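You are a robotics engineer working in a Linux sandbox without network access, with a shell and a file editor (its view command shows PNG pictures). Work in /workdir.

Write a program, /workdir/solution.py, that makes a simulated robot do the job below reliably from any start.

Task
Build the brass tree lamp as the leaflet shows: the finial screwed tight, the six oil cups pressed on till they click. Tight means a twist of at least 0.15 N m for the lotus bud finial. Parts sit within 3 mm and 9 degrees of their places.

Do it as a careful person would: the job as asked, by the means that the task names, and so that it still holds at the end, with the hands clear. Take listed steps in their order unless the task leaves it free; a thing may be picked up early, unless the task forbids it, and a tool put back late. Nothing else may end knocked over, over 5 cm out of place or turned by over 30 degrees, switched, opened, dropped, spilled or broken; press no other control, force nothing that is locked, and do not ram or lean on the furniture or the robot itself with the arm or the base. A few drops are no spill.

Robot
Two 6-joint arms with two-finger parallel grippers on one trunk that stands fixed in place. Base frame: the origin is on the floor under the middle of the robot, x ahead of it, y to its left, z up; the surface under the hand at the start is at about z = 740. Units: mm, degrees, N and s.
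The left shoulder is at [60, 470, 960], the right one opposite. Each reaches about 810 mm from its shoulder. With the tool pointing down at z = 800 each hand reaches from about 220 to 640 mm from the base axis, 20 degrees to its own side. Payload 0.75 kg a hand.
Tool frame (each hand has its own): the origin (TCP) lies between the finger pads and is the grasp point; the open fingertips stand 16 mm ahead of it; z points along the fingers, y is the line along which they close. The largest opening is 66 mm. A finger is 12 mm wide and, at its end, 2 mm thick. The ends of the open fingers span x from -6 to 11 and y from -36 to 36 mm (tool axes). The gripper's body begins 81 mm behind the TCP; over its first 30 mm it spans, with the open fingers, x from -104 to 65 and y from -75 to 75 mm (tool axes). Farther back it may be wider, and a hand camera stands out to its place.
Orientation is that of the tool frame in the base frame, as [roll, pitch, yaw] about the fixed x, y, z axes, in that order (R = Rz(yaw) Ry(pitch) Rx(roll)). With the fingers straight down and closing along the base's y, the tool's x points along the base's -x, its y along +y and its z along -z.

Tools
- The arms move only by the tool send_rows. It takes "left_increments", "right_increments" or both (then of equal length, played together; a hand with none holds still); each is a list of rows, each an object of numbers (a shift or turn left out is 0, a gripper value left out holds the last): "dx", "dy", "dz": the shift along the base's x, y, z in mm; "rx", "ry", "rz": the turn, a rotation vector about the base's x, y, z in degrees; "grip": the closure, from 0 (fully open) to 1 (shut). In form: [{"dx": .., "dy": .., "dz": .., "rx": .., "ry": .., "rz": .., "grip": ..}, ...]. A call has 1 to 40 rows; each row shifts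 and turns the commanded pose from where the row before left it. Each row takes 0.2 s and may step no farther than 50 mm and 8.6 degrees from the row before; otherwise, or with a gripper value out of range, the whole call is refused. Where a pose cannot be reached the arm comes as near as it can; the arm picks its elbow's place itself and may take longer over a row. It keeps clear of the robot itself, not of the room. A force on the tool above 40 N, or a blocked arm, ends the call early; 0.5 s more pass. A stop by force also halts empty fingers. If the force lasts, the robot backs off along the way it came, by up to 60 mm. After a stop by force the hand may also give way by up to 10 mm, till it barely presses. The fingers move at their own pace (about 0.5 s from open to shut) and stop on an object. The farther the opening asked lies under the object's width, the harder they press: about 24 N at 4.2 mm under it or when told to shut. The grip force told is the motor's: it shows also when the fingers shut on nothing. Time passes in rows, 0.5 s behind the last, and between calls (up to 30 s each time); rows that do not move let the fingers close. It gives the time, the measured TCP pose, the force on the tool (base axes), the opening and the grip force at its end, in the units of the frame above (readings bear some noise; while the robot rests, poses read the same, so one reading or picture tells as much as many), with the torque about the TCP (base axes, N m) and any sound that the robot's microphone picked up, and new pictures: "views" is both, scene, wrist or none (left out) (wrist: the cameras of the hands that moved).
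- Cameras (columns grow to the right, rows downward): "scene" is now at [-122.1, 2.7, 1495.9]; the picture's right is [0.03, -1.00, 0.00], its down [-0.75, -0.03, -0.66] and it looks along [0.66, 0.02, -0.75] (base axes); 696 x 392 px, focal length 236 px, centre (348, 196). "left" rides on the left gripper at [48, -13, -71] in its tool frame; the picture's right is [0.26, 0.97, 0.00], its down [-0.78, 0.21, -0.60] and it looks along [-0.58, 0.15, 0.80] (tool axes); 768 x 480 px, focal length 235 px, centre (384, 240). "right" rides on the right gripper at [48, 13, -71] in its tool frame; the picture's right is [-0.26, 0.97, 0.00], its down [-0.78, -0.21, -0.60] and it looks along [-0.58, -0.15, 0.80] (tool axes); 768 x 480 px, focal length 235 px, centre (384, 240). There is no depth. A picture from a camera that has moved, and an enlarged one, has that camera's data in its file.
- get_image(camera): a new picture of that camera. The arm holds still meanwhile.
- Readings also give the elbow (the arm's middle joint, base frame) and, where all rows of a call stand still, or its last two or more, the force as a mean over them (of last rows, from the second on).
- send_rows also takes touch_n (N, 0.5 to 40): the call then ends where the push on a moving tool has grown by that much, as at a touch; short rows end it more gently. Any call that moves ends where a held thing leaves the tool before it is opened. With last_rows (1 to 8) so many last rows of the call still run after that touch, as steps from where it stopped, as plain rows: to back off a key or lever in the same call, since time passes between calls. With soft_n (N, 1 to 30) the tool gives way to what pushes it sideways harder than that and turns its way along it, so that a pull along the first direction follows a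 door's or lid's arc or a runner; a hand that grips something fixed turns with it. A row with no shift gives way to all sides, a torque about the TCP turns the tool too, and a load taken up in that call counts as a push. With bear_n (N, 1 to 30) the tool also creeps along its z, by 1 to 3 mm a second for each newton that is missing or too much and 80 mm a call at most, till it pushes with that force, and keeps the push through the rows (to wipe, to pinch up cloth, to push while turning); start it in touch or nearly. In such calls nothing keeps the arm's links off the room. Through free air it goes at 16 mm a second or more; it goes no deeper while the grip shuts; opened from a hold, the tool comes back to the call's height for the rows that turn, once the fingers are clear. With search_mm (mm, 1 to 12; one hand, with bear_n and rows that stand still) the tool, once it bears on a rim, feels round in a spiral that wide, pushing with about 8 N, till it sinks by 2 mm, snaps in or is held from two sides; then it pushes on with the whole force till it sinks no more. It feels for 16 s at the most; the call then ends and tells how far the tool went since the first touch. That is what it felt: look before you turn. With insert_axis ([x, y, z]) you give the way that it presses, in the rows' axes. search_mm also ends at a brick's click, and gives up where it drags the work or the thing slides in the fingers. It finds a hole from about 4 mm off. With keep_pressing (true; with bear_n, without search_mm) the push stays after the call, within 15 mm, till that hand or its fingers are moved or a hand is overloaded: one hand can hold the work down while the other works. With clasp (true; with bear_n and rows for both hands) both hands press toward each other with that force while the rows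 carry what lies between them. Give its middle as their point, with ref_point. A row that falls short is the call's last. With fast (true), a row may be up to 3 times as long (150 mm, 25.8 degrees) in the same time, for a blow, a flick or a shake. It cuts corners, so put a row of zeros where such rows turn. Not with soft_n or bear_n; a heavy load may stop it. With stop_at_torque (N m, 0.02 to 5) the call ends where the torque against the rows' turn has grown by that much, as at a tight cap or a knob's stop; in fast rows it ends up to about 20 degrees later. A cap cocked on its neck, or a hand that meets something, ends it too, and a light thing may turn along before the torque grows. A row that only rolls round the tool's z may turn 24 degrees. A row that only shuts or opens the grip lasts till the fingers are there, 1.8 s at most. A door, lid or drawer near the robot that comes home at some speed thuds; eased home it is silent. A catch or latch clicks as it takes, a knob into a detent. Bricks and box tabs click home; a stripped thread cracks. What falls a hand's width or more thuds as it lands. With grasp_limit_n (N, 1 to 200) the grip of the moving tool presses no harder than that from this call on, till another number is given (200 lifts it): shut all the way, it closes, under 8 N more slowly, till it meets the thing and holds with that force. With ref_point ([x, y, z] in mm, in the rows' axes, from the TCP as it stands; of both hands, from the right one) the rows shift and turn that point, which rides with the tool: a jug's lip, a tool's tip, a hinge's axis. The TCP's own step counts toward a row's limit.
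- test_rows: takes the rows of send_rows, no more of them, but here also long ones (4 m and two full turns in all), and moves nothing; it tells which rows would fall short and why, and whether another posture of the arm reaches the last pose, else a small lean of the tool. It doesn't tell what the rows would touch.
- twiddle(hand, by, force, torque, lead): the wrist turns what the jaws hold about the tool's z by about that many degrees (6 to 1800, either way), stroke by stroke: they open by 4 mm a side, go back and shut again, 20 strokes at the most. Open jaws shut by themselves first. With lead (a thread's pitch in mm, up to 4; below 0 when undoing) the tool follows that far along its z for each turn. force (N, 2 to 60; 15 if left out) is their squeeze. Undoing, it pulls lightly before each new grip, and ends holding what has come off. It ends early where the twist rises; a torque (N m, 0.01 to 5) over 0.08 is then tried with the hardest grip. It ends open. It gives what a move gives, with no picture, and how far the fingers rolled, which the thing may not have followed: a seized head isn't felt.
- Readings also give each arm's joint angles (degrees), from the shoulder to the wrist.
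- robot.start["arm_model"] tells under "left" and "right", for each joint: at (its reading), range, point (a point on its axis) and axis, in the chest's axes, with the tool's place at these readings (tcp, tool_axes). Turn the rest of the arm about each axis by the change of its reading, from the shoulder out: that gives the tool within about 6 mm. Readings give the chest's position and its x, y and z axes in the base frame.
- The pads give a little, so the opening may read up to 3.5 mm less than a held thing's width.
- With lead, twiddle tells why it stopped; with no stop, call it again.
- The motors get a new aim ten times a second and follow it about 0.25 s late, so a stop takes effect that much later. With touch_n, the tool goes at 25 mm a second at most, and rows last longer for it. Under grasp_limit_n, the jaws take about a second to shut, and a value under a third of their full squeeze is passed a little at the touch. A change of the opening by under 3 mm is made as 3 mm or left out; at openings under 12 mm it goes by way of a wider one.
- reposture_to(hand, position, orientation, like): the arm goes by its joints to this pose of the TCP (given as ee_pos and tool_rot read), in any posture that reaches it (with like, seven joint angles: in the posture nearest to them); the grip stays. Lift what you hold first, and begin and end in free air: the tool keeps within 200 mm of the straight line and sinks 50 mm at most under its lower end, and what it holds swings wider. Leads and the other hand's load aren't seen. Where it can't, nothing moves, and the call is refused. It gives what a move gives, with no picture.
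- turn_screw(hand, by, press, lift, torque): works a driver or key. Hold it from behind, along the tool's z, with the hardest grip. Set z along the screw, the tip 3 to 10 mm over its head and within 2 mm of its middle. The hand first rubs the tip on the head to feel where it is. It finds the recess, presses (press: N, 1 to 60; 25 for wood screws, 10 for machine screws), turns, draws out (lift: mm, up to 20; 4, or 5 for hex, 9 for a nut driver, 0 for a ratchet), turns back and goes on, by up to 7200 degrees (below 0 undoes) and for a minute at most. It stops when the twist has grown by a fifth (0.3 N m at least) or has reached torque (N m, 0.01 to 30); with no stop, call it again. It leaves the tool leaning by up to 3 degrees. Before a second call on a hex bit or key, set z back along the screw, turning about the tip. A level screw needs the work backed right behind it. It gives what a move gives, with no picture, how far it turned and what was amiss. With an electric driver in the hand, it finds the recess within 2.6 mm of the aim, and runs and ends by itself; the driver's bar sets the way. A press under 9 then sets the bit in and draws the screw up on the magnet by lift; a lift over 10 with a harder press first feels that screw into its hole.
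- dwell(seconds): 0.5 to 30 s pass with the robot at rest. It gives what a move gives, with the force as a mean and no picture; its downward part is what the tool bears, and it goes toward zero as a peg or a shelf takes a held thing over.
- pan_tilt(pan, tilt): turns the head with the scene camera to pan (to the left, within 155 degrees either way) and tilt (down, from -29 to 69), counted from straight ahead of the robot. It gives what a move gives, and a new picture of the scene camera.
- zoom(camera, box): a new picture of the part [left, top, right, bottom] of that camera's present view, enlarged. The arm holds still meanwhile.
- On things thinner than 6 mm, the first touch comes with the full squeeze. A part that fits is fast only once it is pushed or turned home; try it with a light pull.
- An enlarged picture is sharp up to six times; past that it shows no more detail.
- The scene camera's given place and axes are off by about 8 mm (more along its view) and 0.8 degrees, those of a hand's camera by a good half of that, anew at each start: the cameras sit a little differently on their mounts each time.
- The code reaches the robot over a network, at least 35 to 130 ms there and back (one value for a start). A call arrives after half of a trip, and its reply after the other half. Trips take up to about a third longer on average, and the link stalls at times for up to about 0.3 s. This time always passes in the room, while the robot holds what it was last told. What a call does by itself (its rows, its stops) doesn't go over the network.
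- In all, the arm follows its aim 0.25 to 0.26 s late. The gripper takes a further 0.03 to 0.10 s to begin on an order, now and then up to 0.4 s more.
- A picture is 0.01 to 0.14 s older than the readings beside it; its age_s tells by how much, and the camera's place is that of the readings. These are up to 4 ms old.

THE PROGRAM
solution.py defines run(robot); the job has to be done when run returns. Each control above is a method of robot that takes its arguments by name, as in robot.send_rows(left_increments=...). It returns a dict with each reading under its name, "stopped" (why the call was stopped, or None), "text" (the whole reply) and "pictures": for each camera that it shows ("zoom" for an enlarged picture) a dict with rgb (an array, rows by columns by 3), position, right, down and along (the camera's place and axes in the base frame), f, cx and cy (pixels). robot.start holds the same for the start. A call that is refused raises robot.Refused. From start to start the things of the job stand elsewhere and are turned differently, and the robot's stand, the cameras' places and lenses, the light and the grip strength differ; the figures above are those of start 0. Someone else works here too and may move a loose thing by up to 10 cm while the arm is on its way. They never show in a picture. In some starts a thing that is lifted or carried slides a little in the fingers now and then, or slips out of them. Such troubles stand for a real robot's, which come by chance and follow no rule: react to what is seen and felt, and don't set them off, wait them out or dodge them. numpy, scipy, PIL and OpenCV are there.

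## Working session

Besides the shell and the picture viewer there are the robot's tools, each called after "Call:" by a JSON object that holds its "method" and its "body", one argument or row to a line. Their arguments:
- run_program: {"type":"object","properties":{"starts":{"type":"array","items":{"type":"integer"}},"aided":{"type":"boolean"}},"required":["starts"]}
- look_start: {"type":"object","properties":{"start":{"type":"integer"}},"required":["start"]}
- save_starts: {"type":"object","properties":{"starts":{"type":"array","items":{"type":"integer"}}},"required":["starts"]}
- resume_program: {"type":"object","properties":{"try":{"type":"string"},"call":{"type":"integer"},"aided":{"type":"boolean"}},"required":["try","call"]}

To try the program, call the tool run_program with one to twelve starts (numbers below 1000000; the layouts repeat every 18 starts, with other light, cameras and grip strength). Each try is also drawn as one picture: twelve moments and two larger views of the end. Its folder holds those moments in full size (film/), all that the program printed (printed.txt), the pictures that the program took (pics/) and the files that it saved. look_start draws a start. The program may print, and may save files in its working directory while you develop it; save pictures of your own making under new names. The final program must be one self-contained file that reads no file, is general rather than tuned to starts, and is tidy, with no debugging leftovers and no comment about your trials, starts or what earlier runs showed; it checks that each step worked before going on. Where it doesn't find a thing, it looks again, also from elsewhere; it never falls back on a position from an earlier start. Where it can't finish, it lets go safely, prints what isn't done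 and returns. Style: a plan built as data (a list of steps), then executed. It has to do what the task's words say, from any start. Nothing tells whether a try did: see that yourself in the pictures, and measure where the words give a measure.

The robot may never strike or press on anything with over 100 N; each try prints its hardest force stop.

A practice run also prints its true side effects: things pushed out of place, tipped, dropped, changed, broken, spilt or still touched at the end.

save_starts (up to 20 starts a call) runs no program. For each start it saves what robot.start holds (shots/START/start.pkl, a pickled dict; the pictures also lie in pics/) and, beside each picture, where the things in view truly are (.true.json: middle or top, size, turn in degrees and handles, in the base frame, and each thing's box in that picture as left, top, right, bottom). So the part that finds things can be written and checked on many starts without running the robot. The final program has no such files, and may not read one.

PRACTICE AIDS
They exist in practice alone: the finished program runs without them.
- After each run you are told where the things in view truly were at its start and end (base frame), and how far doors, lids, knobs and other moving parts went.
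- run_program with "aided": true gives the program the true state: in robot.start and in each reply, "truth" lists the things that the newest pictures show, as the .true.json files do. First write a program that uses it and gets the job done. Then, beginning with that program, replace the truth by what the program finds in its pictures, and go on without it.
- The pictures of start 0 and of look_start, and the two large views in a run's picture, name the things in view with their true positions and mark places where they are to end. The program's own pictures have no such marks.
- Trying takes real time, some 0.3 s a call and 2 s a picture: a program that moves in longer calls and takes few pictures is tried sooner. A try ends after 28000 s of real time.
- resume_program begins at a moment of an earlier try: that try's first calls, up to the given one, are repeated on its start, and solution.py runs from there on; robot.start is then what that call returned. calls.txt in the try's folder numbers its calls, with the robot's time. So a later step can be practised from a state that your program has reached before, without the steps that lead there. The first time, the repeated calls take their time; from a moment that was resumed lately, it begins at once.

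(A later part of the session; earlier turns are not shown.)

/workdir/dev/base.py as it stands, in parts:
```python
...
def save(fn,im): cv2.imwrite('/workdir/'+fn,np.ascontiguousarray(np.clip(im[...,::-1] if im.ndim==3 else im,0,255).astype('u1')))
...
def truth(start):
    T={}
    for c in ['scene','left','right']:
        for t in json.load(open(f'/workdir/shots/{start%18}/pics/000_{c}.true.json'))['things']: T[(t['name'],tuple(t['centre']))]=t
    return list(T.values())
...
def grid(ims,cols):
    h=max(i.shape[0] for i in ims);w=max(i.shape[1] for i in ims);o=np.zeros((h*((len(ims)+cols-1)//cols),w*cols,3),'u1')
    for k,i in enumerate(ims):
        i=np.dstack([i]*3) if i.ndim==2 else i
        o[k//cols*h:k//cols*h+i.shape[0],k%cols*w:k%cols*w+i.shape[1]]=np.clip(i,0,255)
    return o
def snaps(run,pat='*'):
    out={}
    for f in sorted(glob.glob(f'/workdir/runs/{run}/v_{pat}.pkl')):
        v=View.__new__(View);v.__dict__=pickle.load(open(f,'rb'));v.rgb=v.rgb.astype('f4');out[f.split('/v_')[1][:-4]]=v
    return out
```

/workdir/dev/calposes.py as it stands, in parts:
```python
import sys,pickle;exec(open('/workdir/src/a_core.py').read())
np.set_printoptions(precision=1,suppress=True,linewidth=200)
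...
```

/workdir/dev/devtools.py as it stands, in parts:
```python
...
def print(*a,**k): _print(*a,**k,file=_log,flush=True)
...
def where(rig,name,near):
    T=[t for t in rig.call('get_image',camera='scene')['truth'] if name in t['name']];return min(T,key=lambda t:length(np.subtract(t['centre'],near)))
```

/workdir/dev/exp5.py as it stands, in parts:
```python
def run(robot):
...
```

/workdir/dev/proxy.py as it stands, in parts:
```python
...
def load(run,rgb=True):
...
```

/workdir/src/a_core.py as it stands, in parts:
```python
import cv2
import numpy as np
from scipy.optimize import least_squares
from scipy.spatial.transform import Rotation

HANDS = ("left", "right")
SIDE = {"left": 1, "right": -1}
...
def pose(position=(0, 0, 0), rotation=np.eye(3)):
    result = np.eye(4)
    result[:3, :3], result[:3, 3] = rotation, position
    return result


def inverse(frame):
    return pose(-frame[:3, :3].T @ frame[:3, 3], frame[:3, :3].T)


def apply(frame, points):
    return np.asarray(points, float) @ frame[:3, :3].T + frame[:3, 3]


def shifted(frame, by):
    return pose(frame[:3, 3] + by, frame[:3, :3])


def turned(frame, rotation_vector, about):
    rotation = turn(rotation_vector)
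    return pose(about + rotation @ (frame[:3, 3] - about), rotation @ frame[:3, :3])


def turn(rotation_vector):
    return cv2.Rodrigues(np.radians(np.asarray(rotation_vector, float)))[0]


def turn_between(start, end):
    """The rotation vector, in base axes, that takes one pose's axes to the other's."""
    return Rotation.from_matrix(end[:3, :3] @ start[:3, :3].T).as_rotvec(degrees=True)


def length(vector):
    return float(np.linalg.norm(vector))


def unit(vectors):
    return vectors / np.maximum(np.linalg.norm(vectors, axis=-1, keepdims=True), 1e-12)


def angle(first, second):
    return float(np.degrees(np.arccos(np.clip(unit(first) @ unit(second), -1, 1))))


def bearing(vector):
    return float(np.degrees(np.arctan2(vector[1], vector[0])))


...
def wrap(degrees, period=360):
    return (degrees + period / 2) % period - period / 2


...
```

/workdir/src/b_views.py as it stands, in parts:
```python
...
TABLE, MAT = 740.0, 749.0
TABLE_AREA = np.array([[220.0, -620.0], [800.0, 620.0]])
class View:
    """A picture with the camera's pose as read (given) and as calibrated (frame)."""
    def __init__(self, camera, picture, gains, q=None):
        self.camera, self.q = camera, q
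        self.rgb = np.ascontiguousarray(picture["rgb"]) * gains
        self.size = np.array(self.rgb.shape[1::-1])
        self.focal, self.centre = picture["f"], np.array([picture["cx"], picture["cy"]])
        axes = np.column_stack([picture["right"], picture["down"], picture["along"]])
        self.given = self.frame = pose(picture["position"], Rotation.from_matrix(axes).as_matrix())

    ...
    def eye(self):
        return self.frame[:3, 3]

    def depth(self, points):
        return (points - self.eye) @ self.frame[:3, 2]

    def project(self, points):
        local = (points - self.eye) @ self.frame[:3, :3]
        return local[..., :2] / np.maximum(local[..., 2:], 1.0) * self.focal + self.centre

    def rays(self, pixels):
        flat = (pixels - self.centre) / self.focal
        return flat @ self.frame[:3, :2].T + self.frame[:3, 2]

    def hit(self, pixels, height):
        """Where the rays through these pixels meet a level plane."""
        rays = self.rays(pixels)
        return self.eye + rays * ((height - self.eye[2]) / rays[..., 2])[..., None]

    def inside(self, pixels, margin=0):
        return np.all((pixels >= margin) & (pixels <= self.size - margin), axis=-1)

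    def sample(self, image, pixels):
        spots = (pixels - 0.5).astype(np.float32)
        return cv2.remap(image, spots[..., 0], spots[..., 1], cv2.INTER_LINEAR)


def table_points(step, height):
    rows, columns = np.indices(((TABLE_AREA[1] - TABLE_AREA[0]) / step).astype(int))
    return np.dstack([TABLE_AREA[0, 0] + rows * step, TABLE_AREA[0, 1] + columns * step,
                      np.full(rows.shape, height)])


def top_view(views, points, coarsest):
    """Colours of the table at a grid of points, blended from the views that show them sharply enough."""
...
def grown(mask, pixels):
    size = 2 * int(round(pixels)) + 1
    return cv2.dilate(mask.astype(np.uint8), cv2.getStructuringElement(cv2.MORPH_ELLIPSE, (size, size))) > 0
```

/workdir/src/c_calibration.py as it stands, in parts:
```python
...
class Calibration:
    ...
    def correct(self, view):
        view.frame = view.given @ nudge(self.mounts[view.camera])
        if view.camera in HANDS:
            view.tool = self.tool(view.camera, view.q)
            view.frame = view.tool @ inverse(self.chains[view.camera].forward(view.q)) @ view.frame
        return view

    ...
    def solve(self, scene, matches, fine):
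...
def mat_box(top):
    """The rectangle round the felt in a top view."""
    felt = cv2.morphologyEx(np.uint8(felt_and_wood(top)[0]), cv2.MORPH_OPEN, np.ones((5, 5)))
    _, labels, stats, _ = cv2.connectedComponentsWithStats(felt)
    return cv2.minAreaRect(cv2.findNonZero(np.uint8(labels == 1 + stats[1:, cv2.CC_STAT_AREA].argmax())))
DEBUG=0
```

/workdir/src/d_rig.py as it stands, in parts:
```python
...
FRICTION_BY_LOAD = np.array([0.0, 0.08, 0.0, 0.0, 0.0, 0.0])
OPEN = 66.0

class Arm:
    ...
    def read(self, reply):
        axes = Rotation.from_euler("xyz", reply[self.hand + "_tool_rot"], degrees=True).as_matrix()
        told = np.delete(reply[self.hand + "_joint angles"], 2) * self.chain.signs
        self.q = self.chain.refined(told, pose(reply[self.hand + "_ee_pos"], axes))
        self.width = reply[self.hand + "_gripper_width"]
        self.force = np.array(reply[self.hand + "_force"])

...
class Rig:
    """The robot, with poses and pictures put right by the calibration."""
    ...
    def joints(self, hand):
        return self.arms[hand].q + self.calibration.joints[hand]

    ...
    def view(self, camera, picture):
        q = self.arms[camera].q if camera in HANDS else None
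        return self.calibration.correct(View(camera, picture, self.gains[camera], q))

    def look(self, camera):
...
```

View /workdir/m.png

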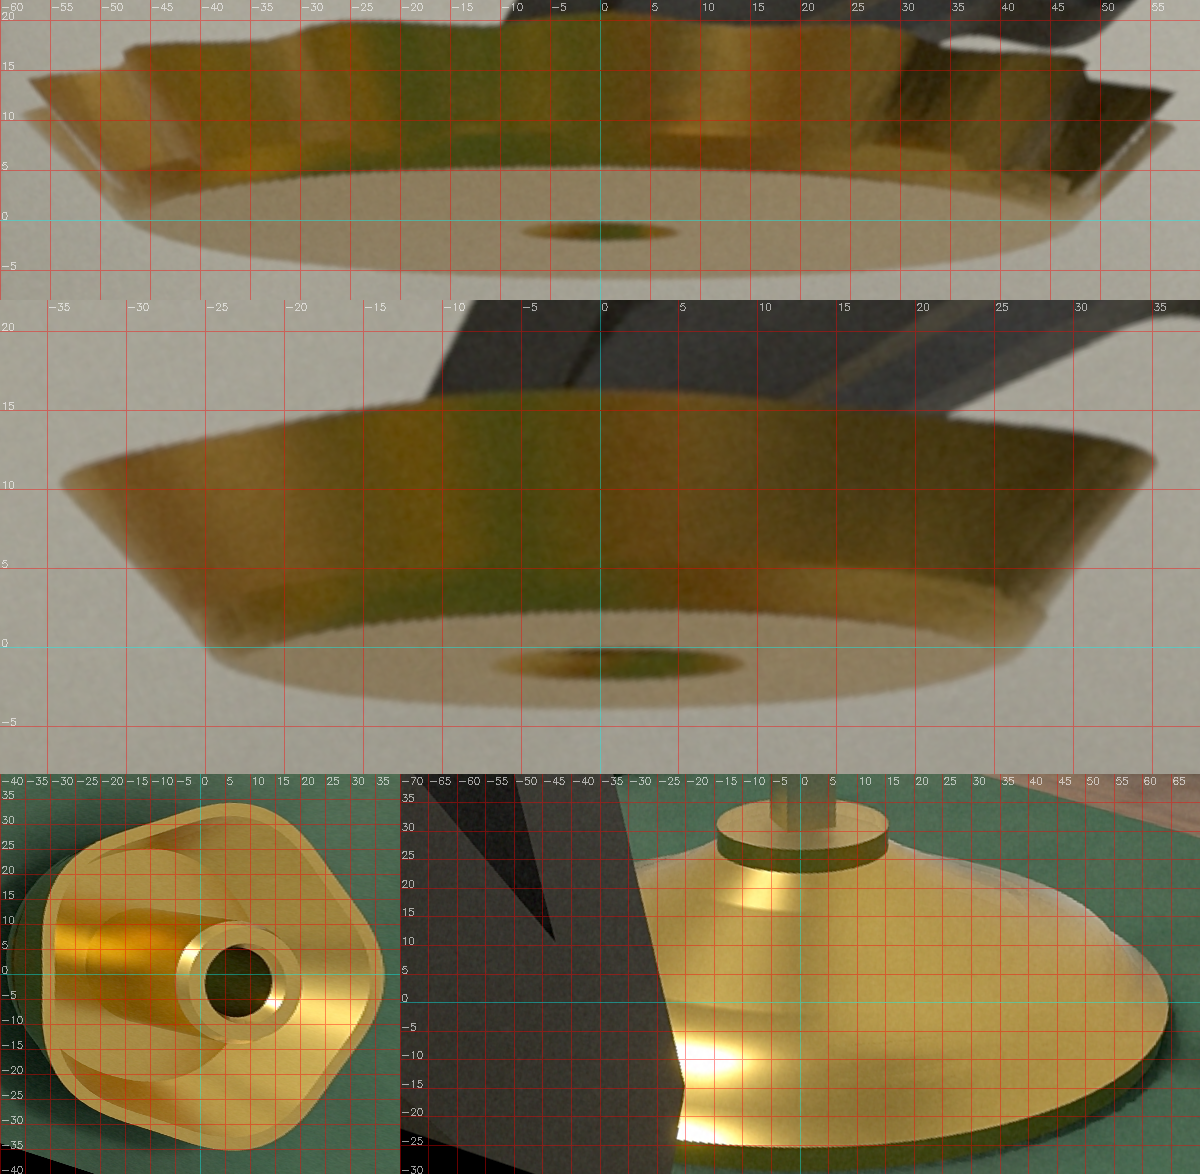

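```bash
cd /workdir && cat > src/e_shapes.py <<'E'


# ---------------------------------------------------------------- shapes
# Every shape is a set of convex pieces. A part's z runs up the lamp's axis from its underside.

def ring(radius, height, wave=0.0, lobes=0, count=30):
    angles = np.arange(count) * 2 * np.pi / count
    radii = radius + wave * np.cos(lobes * angles)
    return np.column_stack([radii * np.cos(angles), radii * np.sin(angles), np.full(count, height)])


def lathe(*profile, count=30):
    return np.concatenate([ring(radius, height, count=count) for radius, height in profile])


def block(xs, ys, zs):
    return np.array([[x, y, z] for x in xs for y in ys for z in zs], float)


def tube(start, end, radius):
    along = unit(np.subtract(end, start))
    across = unit(np.cross(along, X if abs(along[0]) < 0.1 else Y))
    circle = ring(radius, 0, count=10)[:, :2] @ np.array([across, np.cross(along, across)])
    return np.concatenate([circle + start, circle + end])


def surface_points(piece, spacing):
    """Points all over a convex piece, about that far apart."""
    points = []
    for a, b, c in piece[ConvexHull(piece).simplices]:
        count = int(2 * max(length(b - a), length(c - a), length(c - b)) / spacing) + 1
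        i, j = np.nonzero(np.add.outer(np.arange(count + 1), np.arange(count + 1)) <= count)
        points.append(a + np.outer(i, b - a) / count + np.outer(j, c - a) / count)
    points = np.concatenate([piece] + points)
    return points[np.unique(np.floor(points / spacing + 0.5), axis=0, return_index=True)[1]]


class Shape:
    def __init__(self, pieces, rests=((0, 0),), period=0):
        """rests: (pitch, roll) of each way that it can lie; period: the turn after which it looks the same."""
        self.pieces, self.rests, self.period = pieces, rests, period
        self.corners = np.concatenate(pieces)
        self.height = self.corners[:, 2].max()
        self.middle = Z * self.height / 2
        self.radius = np.linalg.norm(self.corners - self.middle, axis=1).max()

    @cached_property
    def points(self):
        return np.concatenate([surface_points(piece, 4.0) for piece in self.pieces])

    @cached_property
    def planes(self):
        sets = [np.unique(ConvexHull(piece).equations.round(4), axis=0) for piece in self.pieces]
        return np.concatenate(sets), np.cumsum([0] + [len(planes) for planes in sets[:-1]])

    def distances(self, points):
        """How far each point is from each piece; a little too small beside edges, negative inside."""
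        planes, starts = self.planes
        return np.maximum.reduceat(points @ planes[:, :3].T + planes[:, 3], starts, axis=1)


def cross_arm(reach):
    pieces = [block((-12, 12), (-12, 12), (0, 16))]
    stretch = (reach - 12) / 43.5
    bends = [(12, 10.8), (12 + 9 * stretch, 11.2), (12 + 26 * stretch, 4.1), (reach - 8 * stretch, 3.9),
             (reach, 9)]
    for side in (1, -1):
        pieces += [tube((side * x0, 0, z0), (side * x1, 0, z1), 3.3)
                   for (x0, z0), (x1, z1) in zip(bends, bends[1:])]
        pieces += [lathe(*profile, count=16) + X * side * reach for profile in (
            ((4.5, 8.5), (10, 13.3), (10, 16)), ((3.3, 16), (3.3, 23.5), (2.2, 25)))]
    return Shape(pieces, ((0, 0), (0, 90), (0, 140)), 180)


PEG_REACH = {"long arm": 103.5, "middle arm": 79.5, "short arm": 55.5}
SHAPES = {
    "foot": Shape([lathe((63.5, 0), (63.5, 3), (50, 10), (30, 17), count=48), lathe((30, 17), (15, 27.5)),
                   lathe((15, 27.5), (15, 32))]),
    "drip plate": Shape([np.concatenate([ring(47.5, 0, count=48), ring(56.3, 12.5, count=48)]),
                         lathe((11.7, 2), (11.7, 18))], ((0, 0), (175, 0))),
    "bead": Shape([lathe((10.8, 0), (11.8, 0.8), (11.8, 3), (10.2, 5)),
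                   lathe((10.2, 5), (13.4, 8.8), (13.4, 17.2), (10.2, 21)),
                   lathe((10.2, 21), (11.8, 23), (11.8, 25.2), (10.8, 26))], ((0, 0), (90, 0))),
    "top bowl": Shape([np.concatenate([ring(25.5, 0), ring(33.8, 12, 1.7, 5, 40)]),
                       lathe((11.2, 2), (11.2, 16))], ((0, 0), (173, 0)), 72),
    "finial": Shape([lathe((11.5, 0), (11.5, 2.5), (8, 5.5)),
                     lathe((8, 5.5), (13.3, 14), (13.3, 26), (3.2, 40)),
                     lathe((3.2, 40), (0.8, 46))], ((90, 0), (120, 0), (0, 0))),
    "cup": Shape([lathe((11, 0), (11, 1.7), (7.5, 5)), lathe((7.5, 5), (7.5, 9)),
                  lathe((7.5, 9), (15.8, 14.3), (17.8, 17.5), (18.7, 21.5), (18.7, 27.2))],
                 ((0, 0), (70, 0), (180, 0))),
    **{kind: cross_arm(reach) for kind, reach in PEG_REACH.items()}}
ROD_HALF, ROD_SHOULDER, STUD_RADIUS, ROD_TOP = 4.5, 211.0, 2.9, 230.0
ROD = Shape([block((-ROD_HALF, ROD_HALF), (-ROD_HALF, ROD_HALF), (32, ROD_SHOULDER)),
             lathe((STUD_RADIUS, ROD_SHOULDER), (STUD_RADIUS, ROD_TOP), count=12)])
FINGER_SECTIONS = (  # z, x from and to, inner and outer face beyond half the opening
    (16, -1, 9, 0, 2.5), (-30, -19, 17, 4.5, 24), (-50, -28, 27, 6.5, 30), (-74, -22, 22, 7, 30))


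@lru_cache(maxsize=None)
def gripper(hand, width):
    """The fingers (the first four pieces), rail, motor, camera mounts and wrist, in the tool's frame."""
    pieces = []
    for side in (1, -1):
        sections = [block((x0, x1), (side * (width / 2 + inner), side * (width / 2 + outer)), (z,))
                    for z, x0, x1, inner, outer in FINGER_SECTIONS]
        pieces += [np.concatenate(sections[:2]), np.concatenate(sections[1:])]
    outline = [(-40, -113), (-60, -110), (-100, -93), (-111, -97), (-119, -119), (-78, -140), (-40, -135)]
    cube = [(42, -83), (56, -69), (66, -82), (49, -95)]
    return Shape(pieces + [
        np.concatenate([block((-18, 22), (-76, 76), (-72,)), block((-30, 30), (-76, 76), (-96, -104))]),
        block((-41, 22), (-30, 30), (-85, -205)),
        np.array([[x, y, z] for x, z in outline for y in (-25, 25)], float),
        np.array([[x, -SIDE[hand] * y, z] for x, z in cube + [(20, -84), (20, -91)] for y in (2, 25)], float)])


class Thing:
    """A shape at a pose."""

    def __init__(self, kind, frame, shape=None):
        self.kind, self.frame, self.shape = kind, frame, shape or SHAPES[kind]

    @property
    def middle(self):
        return apply(self.frame, self.shape.middle)

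    @property
    def tilt(self):
        return angle(self.frame[:3, 2], Z)

    def corners(self):
        return apply(self.frame, self.shape.corners)

    def points(self):
        return apply(self.frame, self.shape.points)
E
cat > src/f_fitting.py <<'E'


# ---------------------------------------------------------------- fitting shapes to pictures

def brassiness(rgb):
    """From 0 for felt, wood and grey to 1 for brass."""
    red, green, blue = np.moveaxis(rgb, -1, 0)
    yellow = (0.74 * green - 0.076 * red - blue) / (0.16 * green + 5)
    glint = np.minimum((green - 185) / 25, (np.minimum(red, green) - blue - 22) / 15)
    return np.clip(np.maximum(yellow, glint), 0, 1).astype(np.float32)


def hulls(thing, view, nearer_than=np.inf):
    """The outline of each piece in a view, as points in space and as pixels."""
    corners = thing.corners()
    pixels, depths, first = view.project(corners), view.depth(corners), 0
    for piece in thing.shape.pieces:
        span = np.s_[first:first + len(piece)]
        first += len(piece)
        if 3 < depths[span].min() < nearer_than:
            order = cv2.convexHull(pixels[span].astype(np.float32), returnPoints=False)[:, 0]
            yield corners[span][order], pixels[span][order]


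def fill(mask, polygons):
    for polygon in polygons:
        cv2.fillConvexPoly(mask, np.clip((polygon - 0.5) * 8, -1e6, 1e6).round().astype(np.int32), 1, shift=3)
    return mask


def cover(view, things, nearer_than=np.inf):
    mask = np.zeros(view.rgb.shape[:2], np.uint8)
    return fill(mask, (pixels for thing in things for _, pixels in hulls(thing, view, nearer_than)))


def clear_sight(view, thing, others):
    """Where in a view neither the robot stands before a thing nor another thing before or behind it."""
    depth = view.depth(thing.middle)
    mask = cover(view, others) | cover(view, view.robot, depth + 5)
    return 1 - cv2.dilate(mask, np.ones((2 * int(1.5 * view.focal / depth) + 3,) * 2, np.uint8))


def outline(thing, view, clear):
    """Points along the visible silhouette, with their outward directions in the picture."""
    scale = view.focal / view.depth(thing.middle)
    spacing = max(2.0, scale * (0.7 + thing.shape.radius / 50))
    pieces, points, normals = list(hulls(thing, view)), [np.zeros((0, 3))], [np.zeros((0, 2))]
    for corners, pixels in pieces:
        sides = np.roll(pixels, -1, axis=0) - pixels
        marks = np.concatenate([[0], np.cumsum(np.linalg.norm(sides, axis=1))])
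        places = np.interp(np.arange(spacing / 2, marks[-1], spacing), marks, np.arange(len(marks)))
        side, share = places.astype(int), places[:, None] % 1
        points.append(corners[side] * (1 - share) + np.roll(corners, -1, axis=0)[side] * share)
        normals.append(unit(sides[side, ::-1] * [1, -1]))
    points, normals = np.concatenate(points), np.concatenate(normals)
    outside = view.project(points) + normals * max(1.5, 0.6 * scale)
    keep = view.inside(outside, 3 * scale + 1)
    columns, rows = outside[keep].astype(int).T
    body = fill(np.zeros_like(clear), (pixels for _, pixels in pieces))
    keep[keep] = (body[rows, columns] == 0) & (clear[rows, columns] > 0)
    return points[keep], normals[keep]


def edge_offsets(view, points, normals, reach):
    """How far outward (mm) the brass ends at each point of an outline, and whether it ends there at all."""
    scale = view.focal / view.depth(points)[:, None]
    step = max(0.7 / scale.mean(), reach / 12)
    offsets = np.arange(-int(reach / step) - 4, int(reach / step) + 5) * step
    brass = view.sample(view.brass, view.project(points)[:, None] + normals[:, None] * (offsets * scale)[..., None])
    drop = (brass[:, :-4] + brass[:, 1:-3] - brass[:, 3:-1] - brass[:, 4:]) / 2
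    best = 1 + (drop * np.exp(-0.5 * (offsets[2:-2] / reach) ** 2))[:, 1:-1].argmax(axis=1)
    before, at, after = (drop[np.arange(len(best)), best + shift] for shift in (-1, 0, 1))
    between_samples = np.clip((after - before) / np.maximum(2 * (2 * at - before - after), 1e-3), -0.5, 0.5)
    return offsets[2:-2][best] + between_samples * step, at > 0.3


def edge_slopes(view, points, normals, middle):
    """How each outline point moves outward with a shift (mm) or a turn (degrees) about the middle."""
    flat = (view.project(points) - view.centre) / view.focal
    outward = np.column_stack([normals, -(flat * normals).sum(axis=1)]) @ view.frame[:3, :3].T
    return np.column_stack([outward, np.radians(np.cross(points - middle, outward))])


class Fit:
    """A thing's pose, refined on the edges of its silhouette in several views."""

    def __init__(self, thing, views, others, doubt, reaches=(5, 3, 2, 1.2)):
        """doubt: how far the given pose may be off, as three shifts and three turns in base axes."""
        views = [view for view in views if view.shows(thing.middle, thing.shape.radius)]
        clears = [clear_sight(view, thing, others) for view in views]
        self.thing = Thing(thing.kind, thing.frame, thing.shape)
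        view_doubt = [0.25 + 0.0006 * view.depth(thing.middle) for view in views]
        prior = np.concatenate([doubt, np.repeat(view_doubt, 2)]) ** -2.0
        self.found = self.sought = 0
        self.spread = np.array(doubt, float)
        values = np.zeros(len(prior))
        for reach in reaches:
            slopes, offsets, grains, self.sought = [], [], [], 0
            for index, (view, clear) in enumerate(zip(views, clears)):
                points, normals = outline(self.thing, view, clear)
                if len(points) >= 5:
                    offset, seen = edge_offsets(view, points, normals, reach)
                    slope = np.zeros((len(points), len(prior)))
                    slope[:, :6] = edge_slopes(view, points, normals, self.thing.middle)
                    slope[:, 6 + 2 * index:8 + 2 * index] = normals
                    slopes.append(slope[seen])
                    offsets.append(offset[seen] + slope[seen, :6] @ values[:6])
                    grains.append(np.full(seen.sum(), 0.3 + 0.4 * view.depth(thing.middle) / view.focal))
                    self.sought += len(points)
            if not slopes:
                return
            slope, offset, grain = map(np.concatenate, (slopes, offsets, grains))
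            for tolerance in (reach, reach / 2, reach / 3, reach / 3):
                miss = offset - slope @ values
                trust = 0.3 / grain ** 2 / (1 + (miss / np.maximum(tolerance, grain)) ** 2) ** 2
                normal = (slope.T * trust) @ slope + np.diag(prior)
                values = np.linalg.solve(normal, (slope.T * trust) @ offset)
            self.thing.frame = shifted(turned(thing.frame, values[3:6], thing.middle), values[:3])
            self.found = np.exp(-0.5 * ((offset - slope @ values) / (1.3 * grain)) ** 2).sum()
            self.spread = np.sqrt(np.diag(np.linalg.inv(normal))[:6])

    @property
    def support(self):
        """The share of the outline that the pictures bear out."""
        return self.found / (self.sought + 15)
E
python3 - <<'E'
s=open('/workdir/src/a_core.py').read()
s=s.replace('''import cv2
import numpy as np
from scipy.optimize import least_squares
''','''from functools import cached_property, lru_cache

import cv2
import numpy as np
from scipy.spatial import ConvexHull
''')
open('/workdir/src/a_core.py','w').write(s)
s=open('/workdir/src/b_views.py').read()
s=s.replace('''    def depth(self, points):''','''    @cached_property
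    def brass(self):
        return brassiness(cv2.GaussianBlur(self.rgb, (0, 0), 0.7))

    def shows(self, point, radius):
        depth = self.depth(point)
        return depth > 25 and bool(self.inside(self.project(point), -0.5 * radius * self.focal / depth))

    def depth(self, points):''').replace("self.camera, self.q = camera, q\n","self.camera, self.q, self.robot = camera, q, []\n")
open('/workdir/src/b_views.py','w').write(s)
s=open('/workdir/src/d_rig.py').read()
s=s.replace('''        return self.calibration.correct(View(camera, picture, self.gains[camera], q))
''','''        view = self.calibration.correct(View(camera, picture, self.gains[camera], q))
        view.robot = [body for hand in HANDS for body in self.bodies(hand)]
        return view

    def bodies(self, hand):
        """The gripper and the links of an arm as they stand."""
        arm = self.arms[hand]
        elbow, wrist, tool = arm.chain.links(self.joints(hand))
        links = Shape([tube(arm.chain.shoulder, elbow, LINK_RADIUS), tube(elbow, wrist, LINK_RADIUS)])
        return [Thing("gripper", tool, gripper(hand, round(arm.width))), Thing("links", np.eye(4), links)]
''').replace("OPEN = 66.0","OPEN, LINK_RADIUS = 66.0, 42.0")
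open('/workdir/src/d_rig.py','w').write(s)
E
cat >> dev/base.py <<'E'
from scipy.optimize import least_squares
KIND={'tree lamp foot':'foot','brass drip plate':'drip plate','brass spacer bead':'bead','long cross arm':'long arm','middle cross arm':'middle arm','short cross arm':'short arm','brass top bowl':'top bowl','lotus bud finial':'finial','brass oil cup':'cup'}
def draw(v,things,size=None,crop=None,colour=(255,0,255)):
    im=np.clip((v.rgb/255)**.8*255,0,255).astype('u1');k=2;im=cv2.resize(im,None,fx=k,fy=k)
    for t in things:
        m=fill(np.zeros(im.shape[:2],'u1'),(p*k for _,p in hulls(t,v)));cv2.drawContours(im,cv2.findContours(m,cv2.RETR_LIST,cv2.CHAIN_APPROX_NONE)[0],-1,colour if t.kind not in('gripper','links') else (0,255,255),1)
    if crop is not None:
        c=v.project(crop[0])*k;r=crop[1]*v.focal/v.depth(crop[0])*k;M=np.array([[1,0,-c[0]+r],[0,1,-c[1]+r]])*size/(2*r)
        return cv2.warpAffine(im,M,(size,size),flags=cv2.INTER_AREA)
    return im if size is None else cv2.resize(im,size,interpolation=cv2.INTER_AREA)
class Replay:
    """a Rig fed from a log"""
    def __init__(s,run):
        s.L=load(run);s.start=s.L[0]['r'];s.rig=Rig(s);f=f'/workdir/runs/{run}/cal.pkl'
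        s.rig.calibration.joints,s.rig.calibration.mounts=pickle.load(open(f if os.path.exists(f) else f'/workdir/runs/007_{run[4:]}/cal.pkl','rb'));s.V=[]
        for e in s.L[1:]:
            if 'r' not in e: continue
            if 'left_ee_pos' in e['r']: [a.read(e['r']) for a in s.rig.arms.values()]
            for c,p in e['r']['pictures'].items():
                v=s.rig.view(e['kw']['camera'] if c=='zoom' else c,p);v.n=e['n'];v.zoom=c=='zoom';v.tools={h:s.rig.tool(h) for h in HANDS};s.V.append(v)
E
cat > dev/t4.py <<'E'
from base import *
R=Replay('013_start5');V=[v for v in R.V if v.zoom];S=snaps('013_start5');ims=[]
for i,(name,kind) in enumerate([('plate0','drip plate'),('plate1','drip plate'),('bowl0','top bowl'),('bowl1','top bowl')]):
    vs=V[3*i:3*i+3];s=S[name+'_left'];f=vs[0].tools['right']@inverse(s.got)@pose([s.c[0],s.c[1],749])
    t=Thing(kind,f)
    for sub in ([0,1,2],[1],[1,2]):
        t0=time.time();F=Fit(t,[vs[k] for k in sub],[],[2,2,2,4,4,20]);print(name,sub,F.thing.frame[:3,3]-f[:3,3],turn_between(f,F.thing.frame),round(F.support,2),F.sought,F.spread,round(time.time()-t0,3))
        if len(sub)==3 and i%2==0: ims+=[draw(v,[F.thing]+v.robot,(512,320)) for v in vs]
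save('m.png',grid(ims,3))
E
cd dev; python3 t4.py
```

```text
plate0 [0, 1, 2] [ 0.09  1.16 -1.71] [-1.4   0.31 -7.64] 0.39 372 [0.36 0.41 0.29 0.27 0.19 4.31] 0.055
plate0 [1] [ 0.51  2.25 -2.06] [-0.89  0.44 -2.3 ] 0.56 141 [0.42 0.49 0.34 0.37 0.21 5.  ] 0.004
plate0 [1, 2] [ 0.77  1.79 -1.93] [-1.    0.35 -4.35] 0.47 260 [0.41 0.44 0.33 0.33 0.19 3.8 ] 0.008
plate1 [0, 1, 2] [ 2.68 -0.69 -2.37] [ 0.04  1.01 -5.4 ] 0.44 295 [0.33 0.42 0.28 0.19 0.23 4.22] 0.029
plate1 [1] [ 1.7  -0.65 -1.97] [0.08 1.55 1.17] 0.59 141 [0.65 0.46 0.35 0.22 0.44 4.87] 0.007
plate1 [1, 2] [ 1.33 -0.57 -1.88] [ 0.06  1.7  -0.65] 0.55 178 [0.5  0.4  0.35 0.23 0.33 4.35] 0.008
bowl0 [0, 1, 2] [-0.4  -2.28 -0.16] [-2.75  1.69 -4.87] 0.54 251 [0.36 0.48 0.3  0.41 0.63 1.91] 0.028
bowl0 [1] [ 2.22  1.09 -1.18] [  0.04  -0.81 -12.32] 0.59 94 [0.43 0.96 0.46 0.57 0.76 3.63] 0.005
bowl0 [1, 2] [ 0.71 -0.8  -0.66] [-0.98  0.39 -6.46] 0.66 174 [0.46 0.55 0.36 0.49 0.74 1.67] 0.008
bowl1 [0, 1, 2] [-0.92 -3.45  0.09] [-3.97  0.23 -7.56] 0.47 179 [0.48 0.41 0.29 0.35 0.48 4.09] 0.025
bowl1 [1] [-0.11 -0.19 -0.56] [ 2.39  1.36 -5.09] 0.53 93 [0.84 0.43 0.46 0.79 0.7  6.48] 0.005
bowl1 [1, 2] [-0.11 -0.19 -0.56] [ 2.39  1.36 -5.09] 0.53 93 [0.84 0.43 0.46 0.79 0.7  6.48] 0.007
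```

View /workdir/m.png

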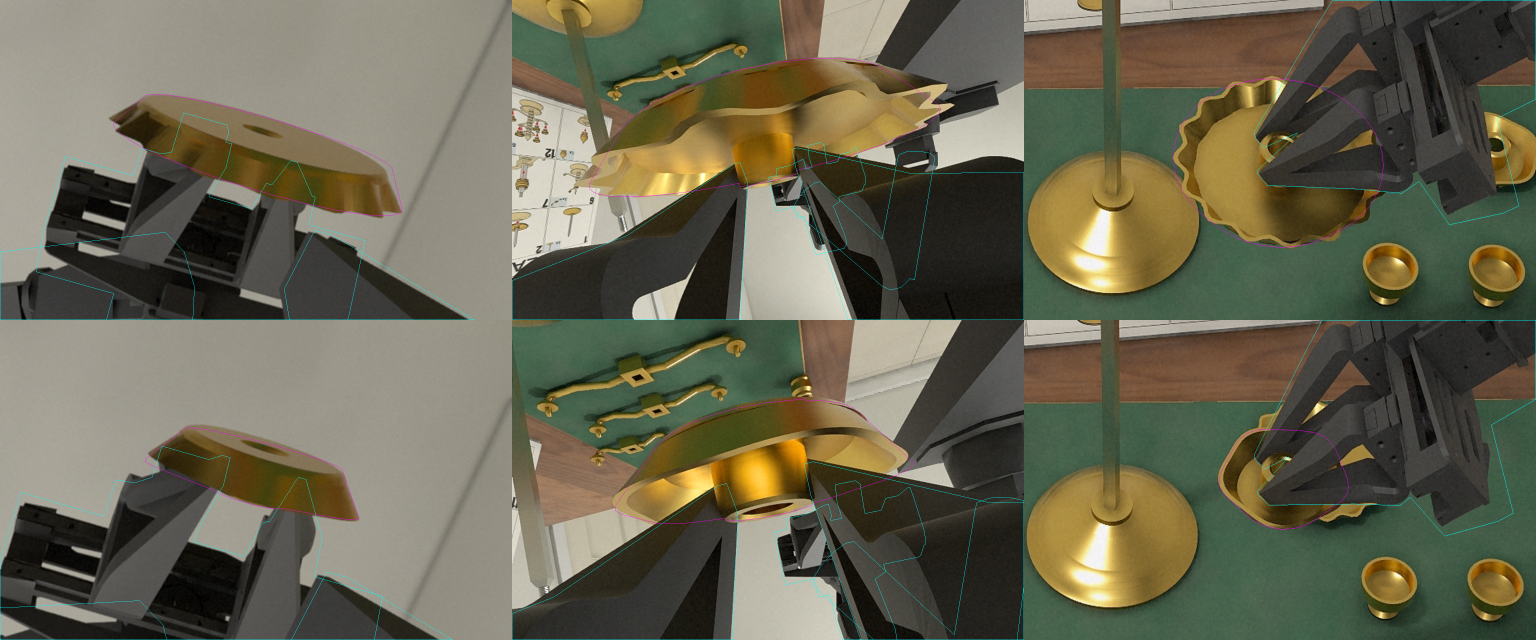

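```bash
cd /workdir && cat > src/g_survey.py <<'E'


# ---------------------------------------------------------------- finding the parts on the table

STOCK = {"foot": 1, "drip plate": 1, "long arm": 1, "middle arm": 1, "short arm": 1, "top bowl": 1,
         "cup": 6, "bead": 4, "finial": 1}
SURVEY_STEP, SURVEY_HEIGHT = 2.0, 758.0


class Mat:
    def __init__(self, scene_views):
        box = mat_box(top_view(scene_views, table_points(2.0, MAT), 8))
        self.corners = (TABLE_AREA[0] + 2.0 * cv2.boxPoints(box)[:, ::-1]).astype(np.float32)
        self.centre, sides = self.corners.mean(axis=0), self.corners[[1, 3]] - self.corners[0]
        self.axes, self.half = unit(sides), np.linalg.norm(sides, axis=1) / 2 + 3
        self.rim = np.concatenate([np.linspace([*a, MAT], [*b, MAT], int(length(b - a) / 4))
                                   for a, b in zip(self.corners, np.roll(self.corners, 1, axis=0))])

    def inset(self, points):
        """How far inside the mat's edge points lie."""
        return (self.half - np.abs((points[..., :2] - self.centre) @ self.axes.T)).min(axis=-1)

    def floor(self, points):
        return np.where(self.inset(points) > 0, MAT, TABLE)

    def lay(self, kind, spot, yaw, rest=(0, 0)):
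        """A part lying with its middle over a spot."""
        shape, axes = SHAPES[kind], turn(Z * yaw) @ turn(Y * rest[0]) @ turn(X * rest[1])
        lowest = ((shape.corners - shape.middle) @ axes[2]).min()
        middle = np.array([spot[0], spot[1], self.floor(np.asarray(spot)) - lowest])
        return Thing(kind, pose(middle - axes @ shape.middle, axes))

    def gap(self, thing):
        """How far a thing's lowest point is above what it lies on."""
        corners = thing.corners()
        return (corners[:, 2] - self.floor(corners)).min()


def ways_to_lie(kind):
    """(rest, yaws) for each way that a part can lie."""
    shape = SHAPES[kind]
    for rest in shape.rests:
        period = shape.period if rest == (0, 0) else 180 if kind == "bead" else 360
        step = 400 / shape.radius if kind in PEG_REACH else 24 if rest != (0, 0) or period > 30 else 12
        yield rest, np.arange(0, period, step) if period and rest[0] < 170 else [0]


def best_match(thing, view, evidence, origin):
    """Slides a thing over the top view: its best score, and its pose there."""
    flats = [(view.hit(pixels, SURVEY_HEIGHT)[:, :2] - origin) / SURVEY_STEP for _, pixels in hulls(thing, view)]
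    if not flats:
        return -np.inf, thing
    low, high = np.floor(np.concatenate(flats).min(axis=0)), np.ceil(np.concatenate(flats).max(axis=0))
    if np.any(high - low >= evidence.shape):
        return -np.inf, thing
    stamp = fill(np.zeros((high - low + 1).astype(int), np.uint8), [(flat - low + 0.5)[:, ::-1] for flat in flats])
    score = cv2.matchTemplate(evidence, stamp.astype(np.float32), cv2.TM_CCORR)
    cell = np.unravel_index(score.argmax(), score.shape)
    return score[cell], Thing(thing.kind, shifted(thing.frame, [*((cell - low) * SURVEY_STEP), 0]))


def rest_fit(thing, views, others, mat):
    """Fits a part that lies on the table; at the mat's edge it may lean."""
    corners = mat.inset(thing.corners())
    on_edge = corners.min() < 6 and corners.max() > -6
    doubt = [5, 5, 6, 15, 15, 20] if on_edge else [5, 5, 1, 5, 5, 20]
    fit = Fit(thing, views, others, doubt, (8, 6, 4, 3, 2, 1.2) if on_edge else (5, 3, 2, 1.2))
    if abs(mat.gap(fit.thing)) > (6 if on_edge else 3):
        fit.found /= 2
    return fit


def identify(spot, view, evidence, origin, views, others, kinds, mat):
    """The fit of the kind of part, and way to lie, that explains a patch of brass best."""
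    guesses = []
    for kind in kinds:
        for rest, yaws in ways_to_lie(kind):
            matches = sorted((best_match(mat.lay(kind, spot, yaw, rest), view, evidence, origin) for yaw in yaws),
                             key=lambda match: -match[0])
            guesses += [(score, mat.lay(kind, thing.middle, 0, rest), thing) for score, thing in matches[:3]]
    top = max(score for score, _, _ in guesses)
    fits = [rest_fit(Thing(thing.kind, shifted(thing.frame, Z * (laid.middle[2] - thing.middle[2]))),
                     views, others, mat)
            for score, laid, thing in guesses if score > max(0.55 * top, 40)]
    return max(fits, key=lambda fit: fit.support, default=None)


def survey(spotters, views, known, wanted, mat):
    """Finds parts of the wanted kinds as brass that the known things don't explain.

    The spotters are pictures from one place, in which to spot them; all views serve to tell them apart."""
    points, view = table_points(SURVEY_STEP, SURVEY_HEIGHT), spotters[0]
    colours = top_view(spotters, points, 3 * SURVEY_STEP)
    brass, unseen = brassiness(colours), colours.sum(axis=-1) == 0

    def shadow(things):
        flats = [(view.hit(pixels, SURVEY_HEIGHT)[:, :2] - TABLE_AREA[0]) / SURVEY_STEP + 0.5
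                 for thing in things for _, pixels in hulls(thing, view) if view.rays(pixels)[:, 2].max() < -0.1]
        return grown(fill(np.zeros(brass.shape, np.uint8), [flat[:, ::-1] for flat in flats]), 1)

    found, tried = [], np.zeros(brass.shape, bool)
    while True:
        things = known + [fit.thing for fit in found]
        evidence = np.where(shadow(things + view.robot) | unseen, -0.15, 2 * brass - 1).astype(np.float32)
        solid = cv2.morphologyEx(np.uint8((evidence > 0) & ~tried), cv2.MORPH_OPEN, np.ones((2, 2)))
        count, labels, stats, centres = cv2.connectedComponentsWithStats(solid)
        if count < 2 or stats[1:, cv2.CC_STAT_AREA].max() < 60:
            break
        label = 1 + stats[1:, cv2.CC_STAT_AREA].argmax()
        left, top, wide, high, _ = stats[label]
        row, column = max(top - 30, 0), max(left - 30, 0)
        window = np.s_[row:top + high + 30, column:left + wide + 30]
        near = grown(labels[window] == label, 3)
        fit = identify(TABLE_AREA[0] + centres[label, ::-1] * SURVEY_STEP, view,
                       np.where(near, evidence[window], np.minimum(evidence[window], 0.2)),
                       TABLE_AREA[0] + np.array([row, column]) * SURVEY_STEP, views, things, wanted, mat)
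        if DEBUG: print(stats[label,4],fit and (fit.thing.kind,fit.thing.middle.round(),round(fit.thing.tilt),round(fit.support,2),fit.sought))
        if fit and fit.support > 0.3 and (shadow([fit.thing]) & (labels == label)).sum() > 30:
            found.append(fit)
            if fit.thing.kind == "foot":
                known = known + [Thing("rod", fit.thing.frame, ROD)]
        else:
            tried |= labels == label
    return found
E
cat > dev/t5.py <<'E'
from base import *
import base
def compare(found,start,quiet=False):
    out=[]
    for t in truth(start):
        f=min(found,key=lambda f:length((f.thing.middle-t['centre'])[:2]));d=f.thing.middle-t['centre'];k=KIND[t['name']]
        if k=='foot': d[2]+=99
        bad=k!=f.thing.kind or length(d)>3 or (abs(f.thing.tilt-t['tilt'])>8 and not(k=='bead' and abs(180-f.thing.tilt-t['tilt'])<8))
        if bad or not quiet: print('BAD' if bad else '   ',k,t['centre'],t['tilt'],'|',f.thing.kind,d.round(1),round(f.thing.tilt,1),round(f.support,2),round(wrap(bearing(f.thing.frame[:3,0])-t['yaw'],180),1) if 'arm' in k else '')
if __name__=='__main__':
  ims=[]
  for run in sys.argv[1:]:
    R=Replay(run);S=[v for v in R.V if v.camera=='scene' and v.zoom];H=[v for v in R.V if v.camera!='scene' and v.n in(13,14)]
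    mat=Mat(S);t=time.time();F=survey(S,S+H,[],list(STOCK),mat);print(len(F),time.time()-t);compare(F,int(run.split('start')[1]),len(sys.argv)>2)
    print([(f.thing.kind,round(f.support,2)) for f in F])
E
cd dev; python3 t5.py 007_start5; python3 t5.py 007_start3 007_start10 007_start16
```

```text
18 17.181973695755005
    foot [529.0, 3.0, 864.0] 0 | foot [ 0.2 -1.  -0.4] 2.4 0.37 
    drip plate [590.0, -155.0, 758.0] 0 | drip plate [-0.4 -0.9 -0.1] 2.0 0.58 
    bead [579.0, 367.0, 762.0] 0 | bead [ 0.4 -1.6 -0.3] 0.9 0.72 
BAD long arm [510.0, 145.0, 761.0] 0 | bead [-1.5 -0.9  0.3] 89.7 0.49 -62.0
    bead [454.0, 306.0, 762.0] 0 | bead [ 0.9 -1.6  0.4] 5.3 0.7 
    middle arm [525.0, 215.0, 761.0] 0 | middle arm [ 1.3 -0.8 -0.8] 2.6 0.61 0.1
BAD bead [497.0, 360.0, 762.0] 0 | finial [-0.4 -2.7  9.4] 5.8 0.69 
    short arm [605.0, 294.0, 761.0] 0 | short arm [ 1.5 -1.2 -0.9] 2.4 0.66 -0.3
BAD bead [349.0, 269.0, 762.0] 0 | finial [ 0.3 -0.9  8. ] 4.0 0.74 
BAD top bowl [584.0, -285.0, 757.0] 0 | top bowl [ 0.4 -3.1 -0.8] 2.6 0.64 
    finial [584.0, -368.0, 762.0] 90 | finial [-1.6 -0.2  2.4] 92.6 0.68 
    cup [416.0, -393.0, 755.0] 68 | cup [ 0.3 -0.6  1.1] 70.1 0.69 
BAD cup [466.0, -262.0, 762.0] 0 | cup [ 1.1 -1.1  1.2] 8.4 0.66 
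    cup [473.0, -402.0, 754.0] 0 | cup [ 0.2 -2.6 -0.7] 4.9 0.65 
    cup [468.0, -189.0, 762.0] 0 | cup [ 1.5 -1.8  0.5] 7.5 0.67 
    cup [389.0, -17.0, 762.0] 0 | cup [ 1.9 -2.   0.1] 3.0 0.65 
[('foot', np.float64(0.37)), ('drip plate', np.float64(0.58)), ('top bowl', np.float64(0.64)), ('middle arm', np.float64(0.61)), ('short arm', np.float64(0.66)), ('cup', np.float64(0.65)), ('cup', np.float64(0.66)), ('cup', np.float64(0.67)), ('bead', np.float64(0.49)), ('cup', np.float64(0.63)), ('cup', np.float64(0.65)), ('finial', np.float64(0.68)), ('cup', np.float64(0.32)), ('cup', np.float64(0.69)), ('bead', np.float64(0.72)), ('finial', np.float64(0.69)), ('bead', np.float64(0.7)), ('finial', np.float64(0.74))]
18 13.593698263168335
BAD drip plate [516.0, -144.0, 758.0] 0 | drip plate [-5.2 -2.4 -0.2] 2.6 0.54 
BAD bead [423.0, 388.0, 762.0] 0 | finial [-0.8 -1.2  9.6] 4.3 0.68 
BAD bead [277.0, 310.0, 762.0] 0 | finial [-1.2 -1.1  7.6] 1.9 0.69 
BAD top bowl [530.0, -305.0, 757.0] 0 | top bowl [-6.3 -0.2  1.4] 4.2 0.67 
BAD finial [311.0, -316.0, 762.0] 90 | finial [-2.9 -1.   0.6] 93.2 0.68 
BAD cup [320.0, -46.0, 762.0] 0 | cup [-2.3 -3.2 -0.4] 3.0 0.49 
BAD cup [418.0, -100.0, 762.0] 0 | cup [-4.  -1.5  0.5] 1.0 0.62 
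[('foot', np.float64(0.32)), ('drip plate', np.float64(0.54)), ('top bowl', np.float64(0.67)), ('long arm', np.float64(0.61)), ('middle arm', np.float64(0.6)), ('short arm', np.float64(0.62)), ('cup', np.float64(0.67)), ('cup', np.float64(0.64)), ('cup', np.float64(0.62)), ('cup', np.float64(0.64)), ('cup', np.float64(0.62)), ('cup', np.float64(0.49)), ('bead', np.float64(0.72)), ('finial', np.float64(0.68)), ('bead', np.float64(0.6)), ('finial', np.float64(0.68)), ('finial', np.float64(0.69)), ('finial', np.float64(0.35))]
18 17.5688157081604
BAD bead [512.0, 352.0, 762.0] 0 | bead [ 3.3  0.5 -1.2] 10.7 0.77 
BAD middle arm [525.0, 165.0, 761.0] 0 | bead [ 0.2 -0.5  0.7] 89.8 0.51 59.5
BAD short arm [560.0, 235.0, 761.0] 0 | short arm [ 3.   0.3 -0.2] 1.9 0.62 -0.0
BAD top bowl [636.0, -408.0, 757.0] 0 | top bowl [-1.2  2.1  3.3] 4.8 0.6 
BAD cup [470.0, -165.0, 762.0] 0 | cup [ 3.  -1.6  1.3] 0.9 0.7 
BAD cup [404.0, -397.0, 762.0] 0 | cup [ 4.5 -2.3  0.8] 3.4 0.59 
BAD cup [480.0, -400.0, 762.0] 0 | cup [ 1.5 -0.   4. ] 6.5 0.69 
BAD cup [365.0, -310.0, 762.0] 0 | cup [ 6.3 -2.4 -0.1] 3.3 0.59 
BAD cup [434.0, -232.0, 762.0] 0 | cup [ 4.3 -1.3  1. ] 4.7 0.71 
[('foot', np.float64(0.75)), ('drip plate', np.float64(0.57)), ('top bowl', np.float64(0.6)), ('long arm', np.float64(0.7)), ('short arm', np.float64(0.62)), ('cup', np.float64(0.69)), ('cup', np.float64(0.54)), ('cup', np.float64(0.59)), ('cup', np.float64(0.7)), ('cup', np.float64(0.71)), ('cup', np.float64(0.59)), ('bead', np.float64(0.51)), ('finial', np.float64(0.67)), ('bead', np.float64(0.66)), ('bead', np.float64(0.62)), ('bead', np.float64(0.77)), ('bead', np.float64(0.69)), ('finial', np.float64(0.36))]
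20 20.709514379501343
BAD foot [414.0, 34.0, 864.0] 0 | foot [-6.7  0.9 -1.2] 1.0 0.8 
BAD drip plate [588.0, -57.0, 758.0] 0 | drip plate [ 1.3  0.  -5.6] 177.1 0.51 
BAD bead [355.0, 151.0, 762.0] 0 | finial [-6.7  1.3  8.4] 3.3 0.77 
BAD long arm [507.0, 170.0, 761.0] 0 | finial [-16.4   0.4  -0.2] 83.1 0.48 8.1
BAD bead [590.0, 475.0, 753.0] 0 | bead [-7.6  0.3  0.4] 1.8 0.75 
BAD middle arm [537.0, 257.0, 761.0] 0 | middle arm [-6.7  2.5 -0.2] 0.3 0.55 -0.3
BAD bead [539.0, 378.0, 762.0] 0 | bead [-6.9  1.2 -0.5] 4.2 0.7 
BAD short arm [620.0, 316.0, 761.0] 0 | short arm [-3.7  2.9 -2.7] 1.7 0.61 -0.4
BAD bead [377.0, 215.0, 762.0] 0 | bead [-6.7  1.6  0.2] 9.2 0.8 
BAD top bowl [529.0, -355.0, 756.0] 20 | cup [ 4.2  8.8 -2.4] 7.2 0.4 
BAD finial [611.0, -338.0, 762.0] 90 | finial [ 0.  -1.8 -8.4] 92.3 0.64 
BAD cup [521.0, -212.0, 762.0] 0 | cup [-0.1 -1.8 -8. ] 4.8 0.56 
BAD cup [674.0, -282.0, 754.0] 0 | cup [-6.   0.9 -0.7] 6.9 0.74 
BAD cup [416.0, -328.0, 762.0] 0 | cup [-2.9 -1.3 -7.2] 4.2 0.56 
BAD cup [484.0, -152.0, 762.0] 0 | cup [ 9.1 -6.7 -6.1] 62.3 0.52 
BAD cup [544.0, -266.0, 762.0] 0 | cup [ 0.2 -1.3 -8.1] 2.2 0.64 
[('foot', np.float64(0.8)), ('drip plate', np.float64(0.51)), ('cup', np.float64(0.4)), ('middle arm', np.float64(0.55)), ('short arm', np.float64(0.61)), ('cup', np.float64(0.74)), ('cup', np.float64(0.64)), ('cup', np.float64(0.56)), ('cup', np.float64(0.56)), ('finial', np.float64(0.48)), ('cup', np.float64(0.52)), ('cup', np.float64(0.53)), ('finial', np.float64(0.64)), ('finial', np.float64(0.35)), ('cup', np.float64(0.42)), ('bead', np.float64(0.75)), ('bead', np.float64(0.7)), ('bead', np.float64(0.8)), ('finial', np.float64(0.77)), ('finial', np.float64(0.42))]
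```

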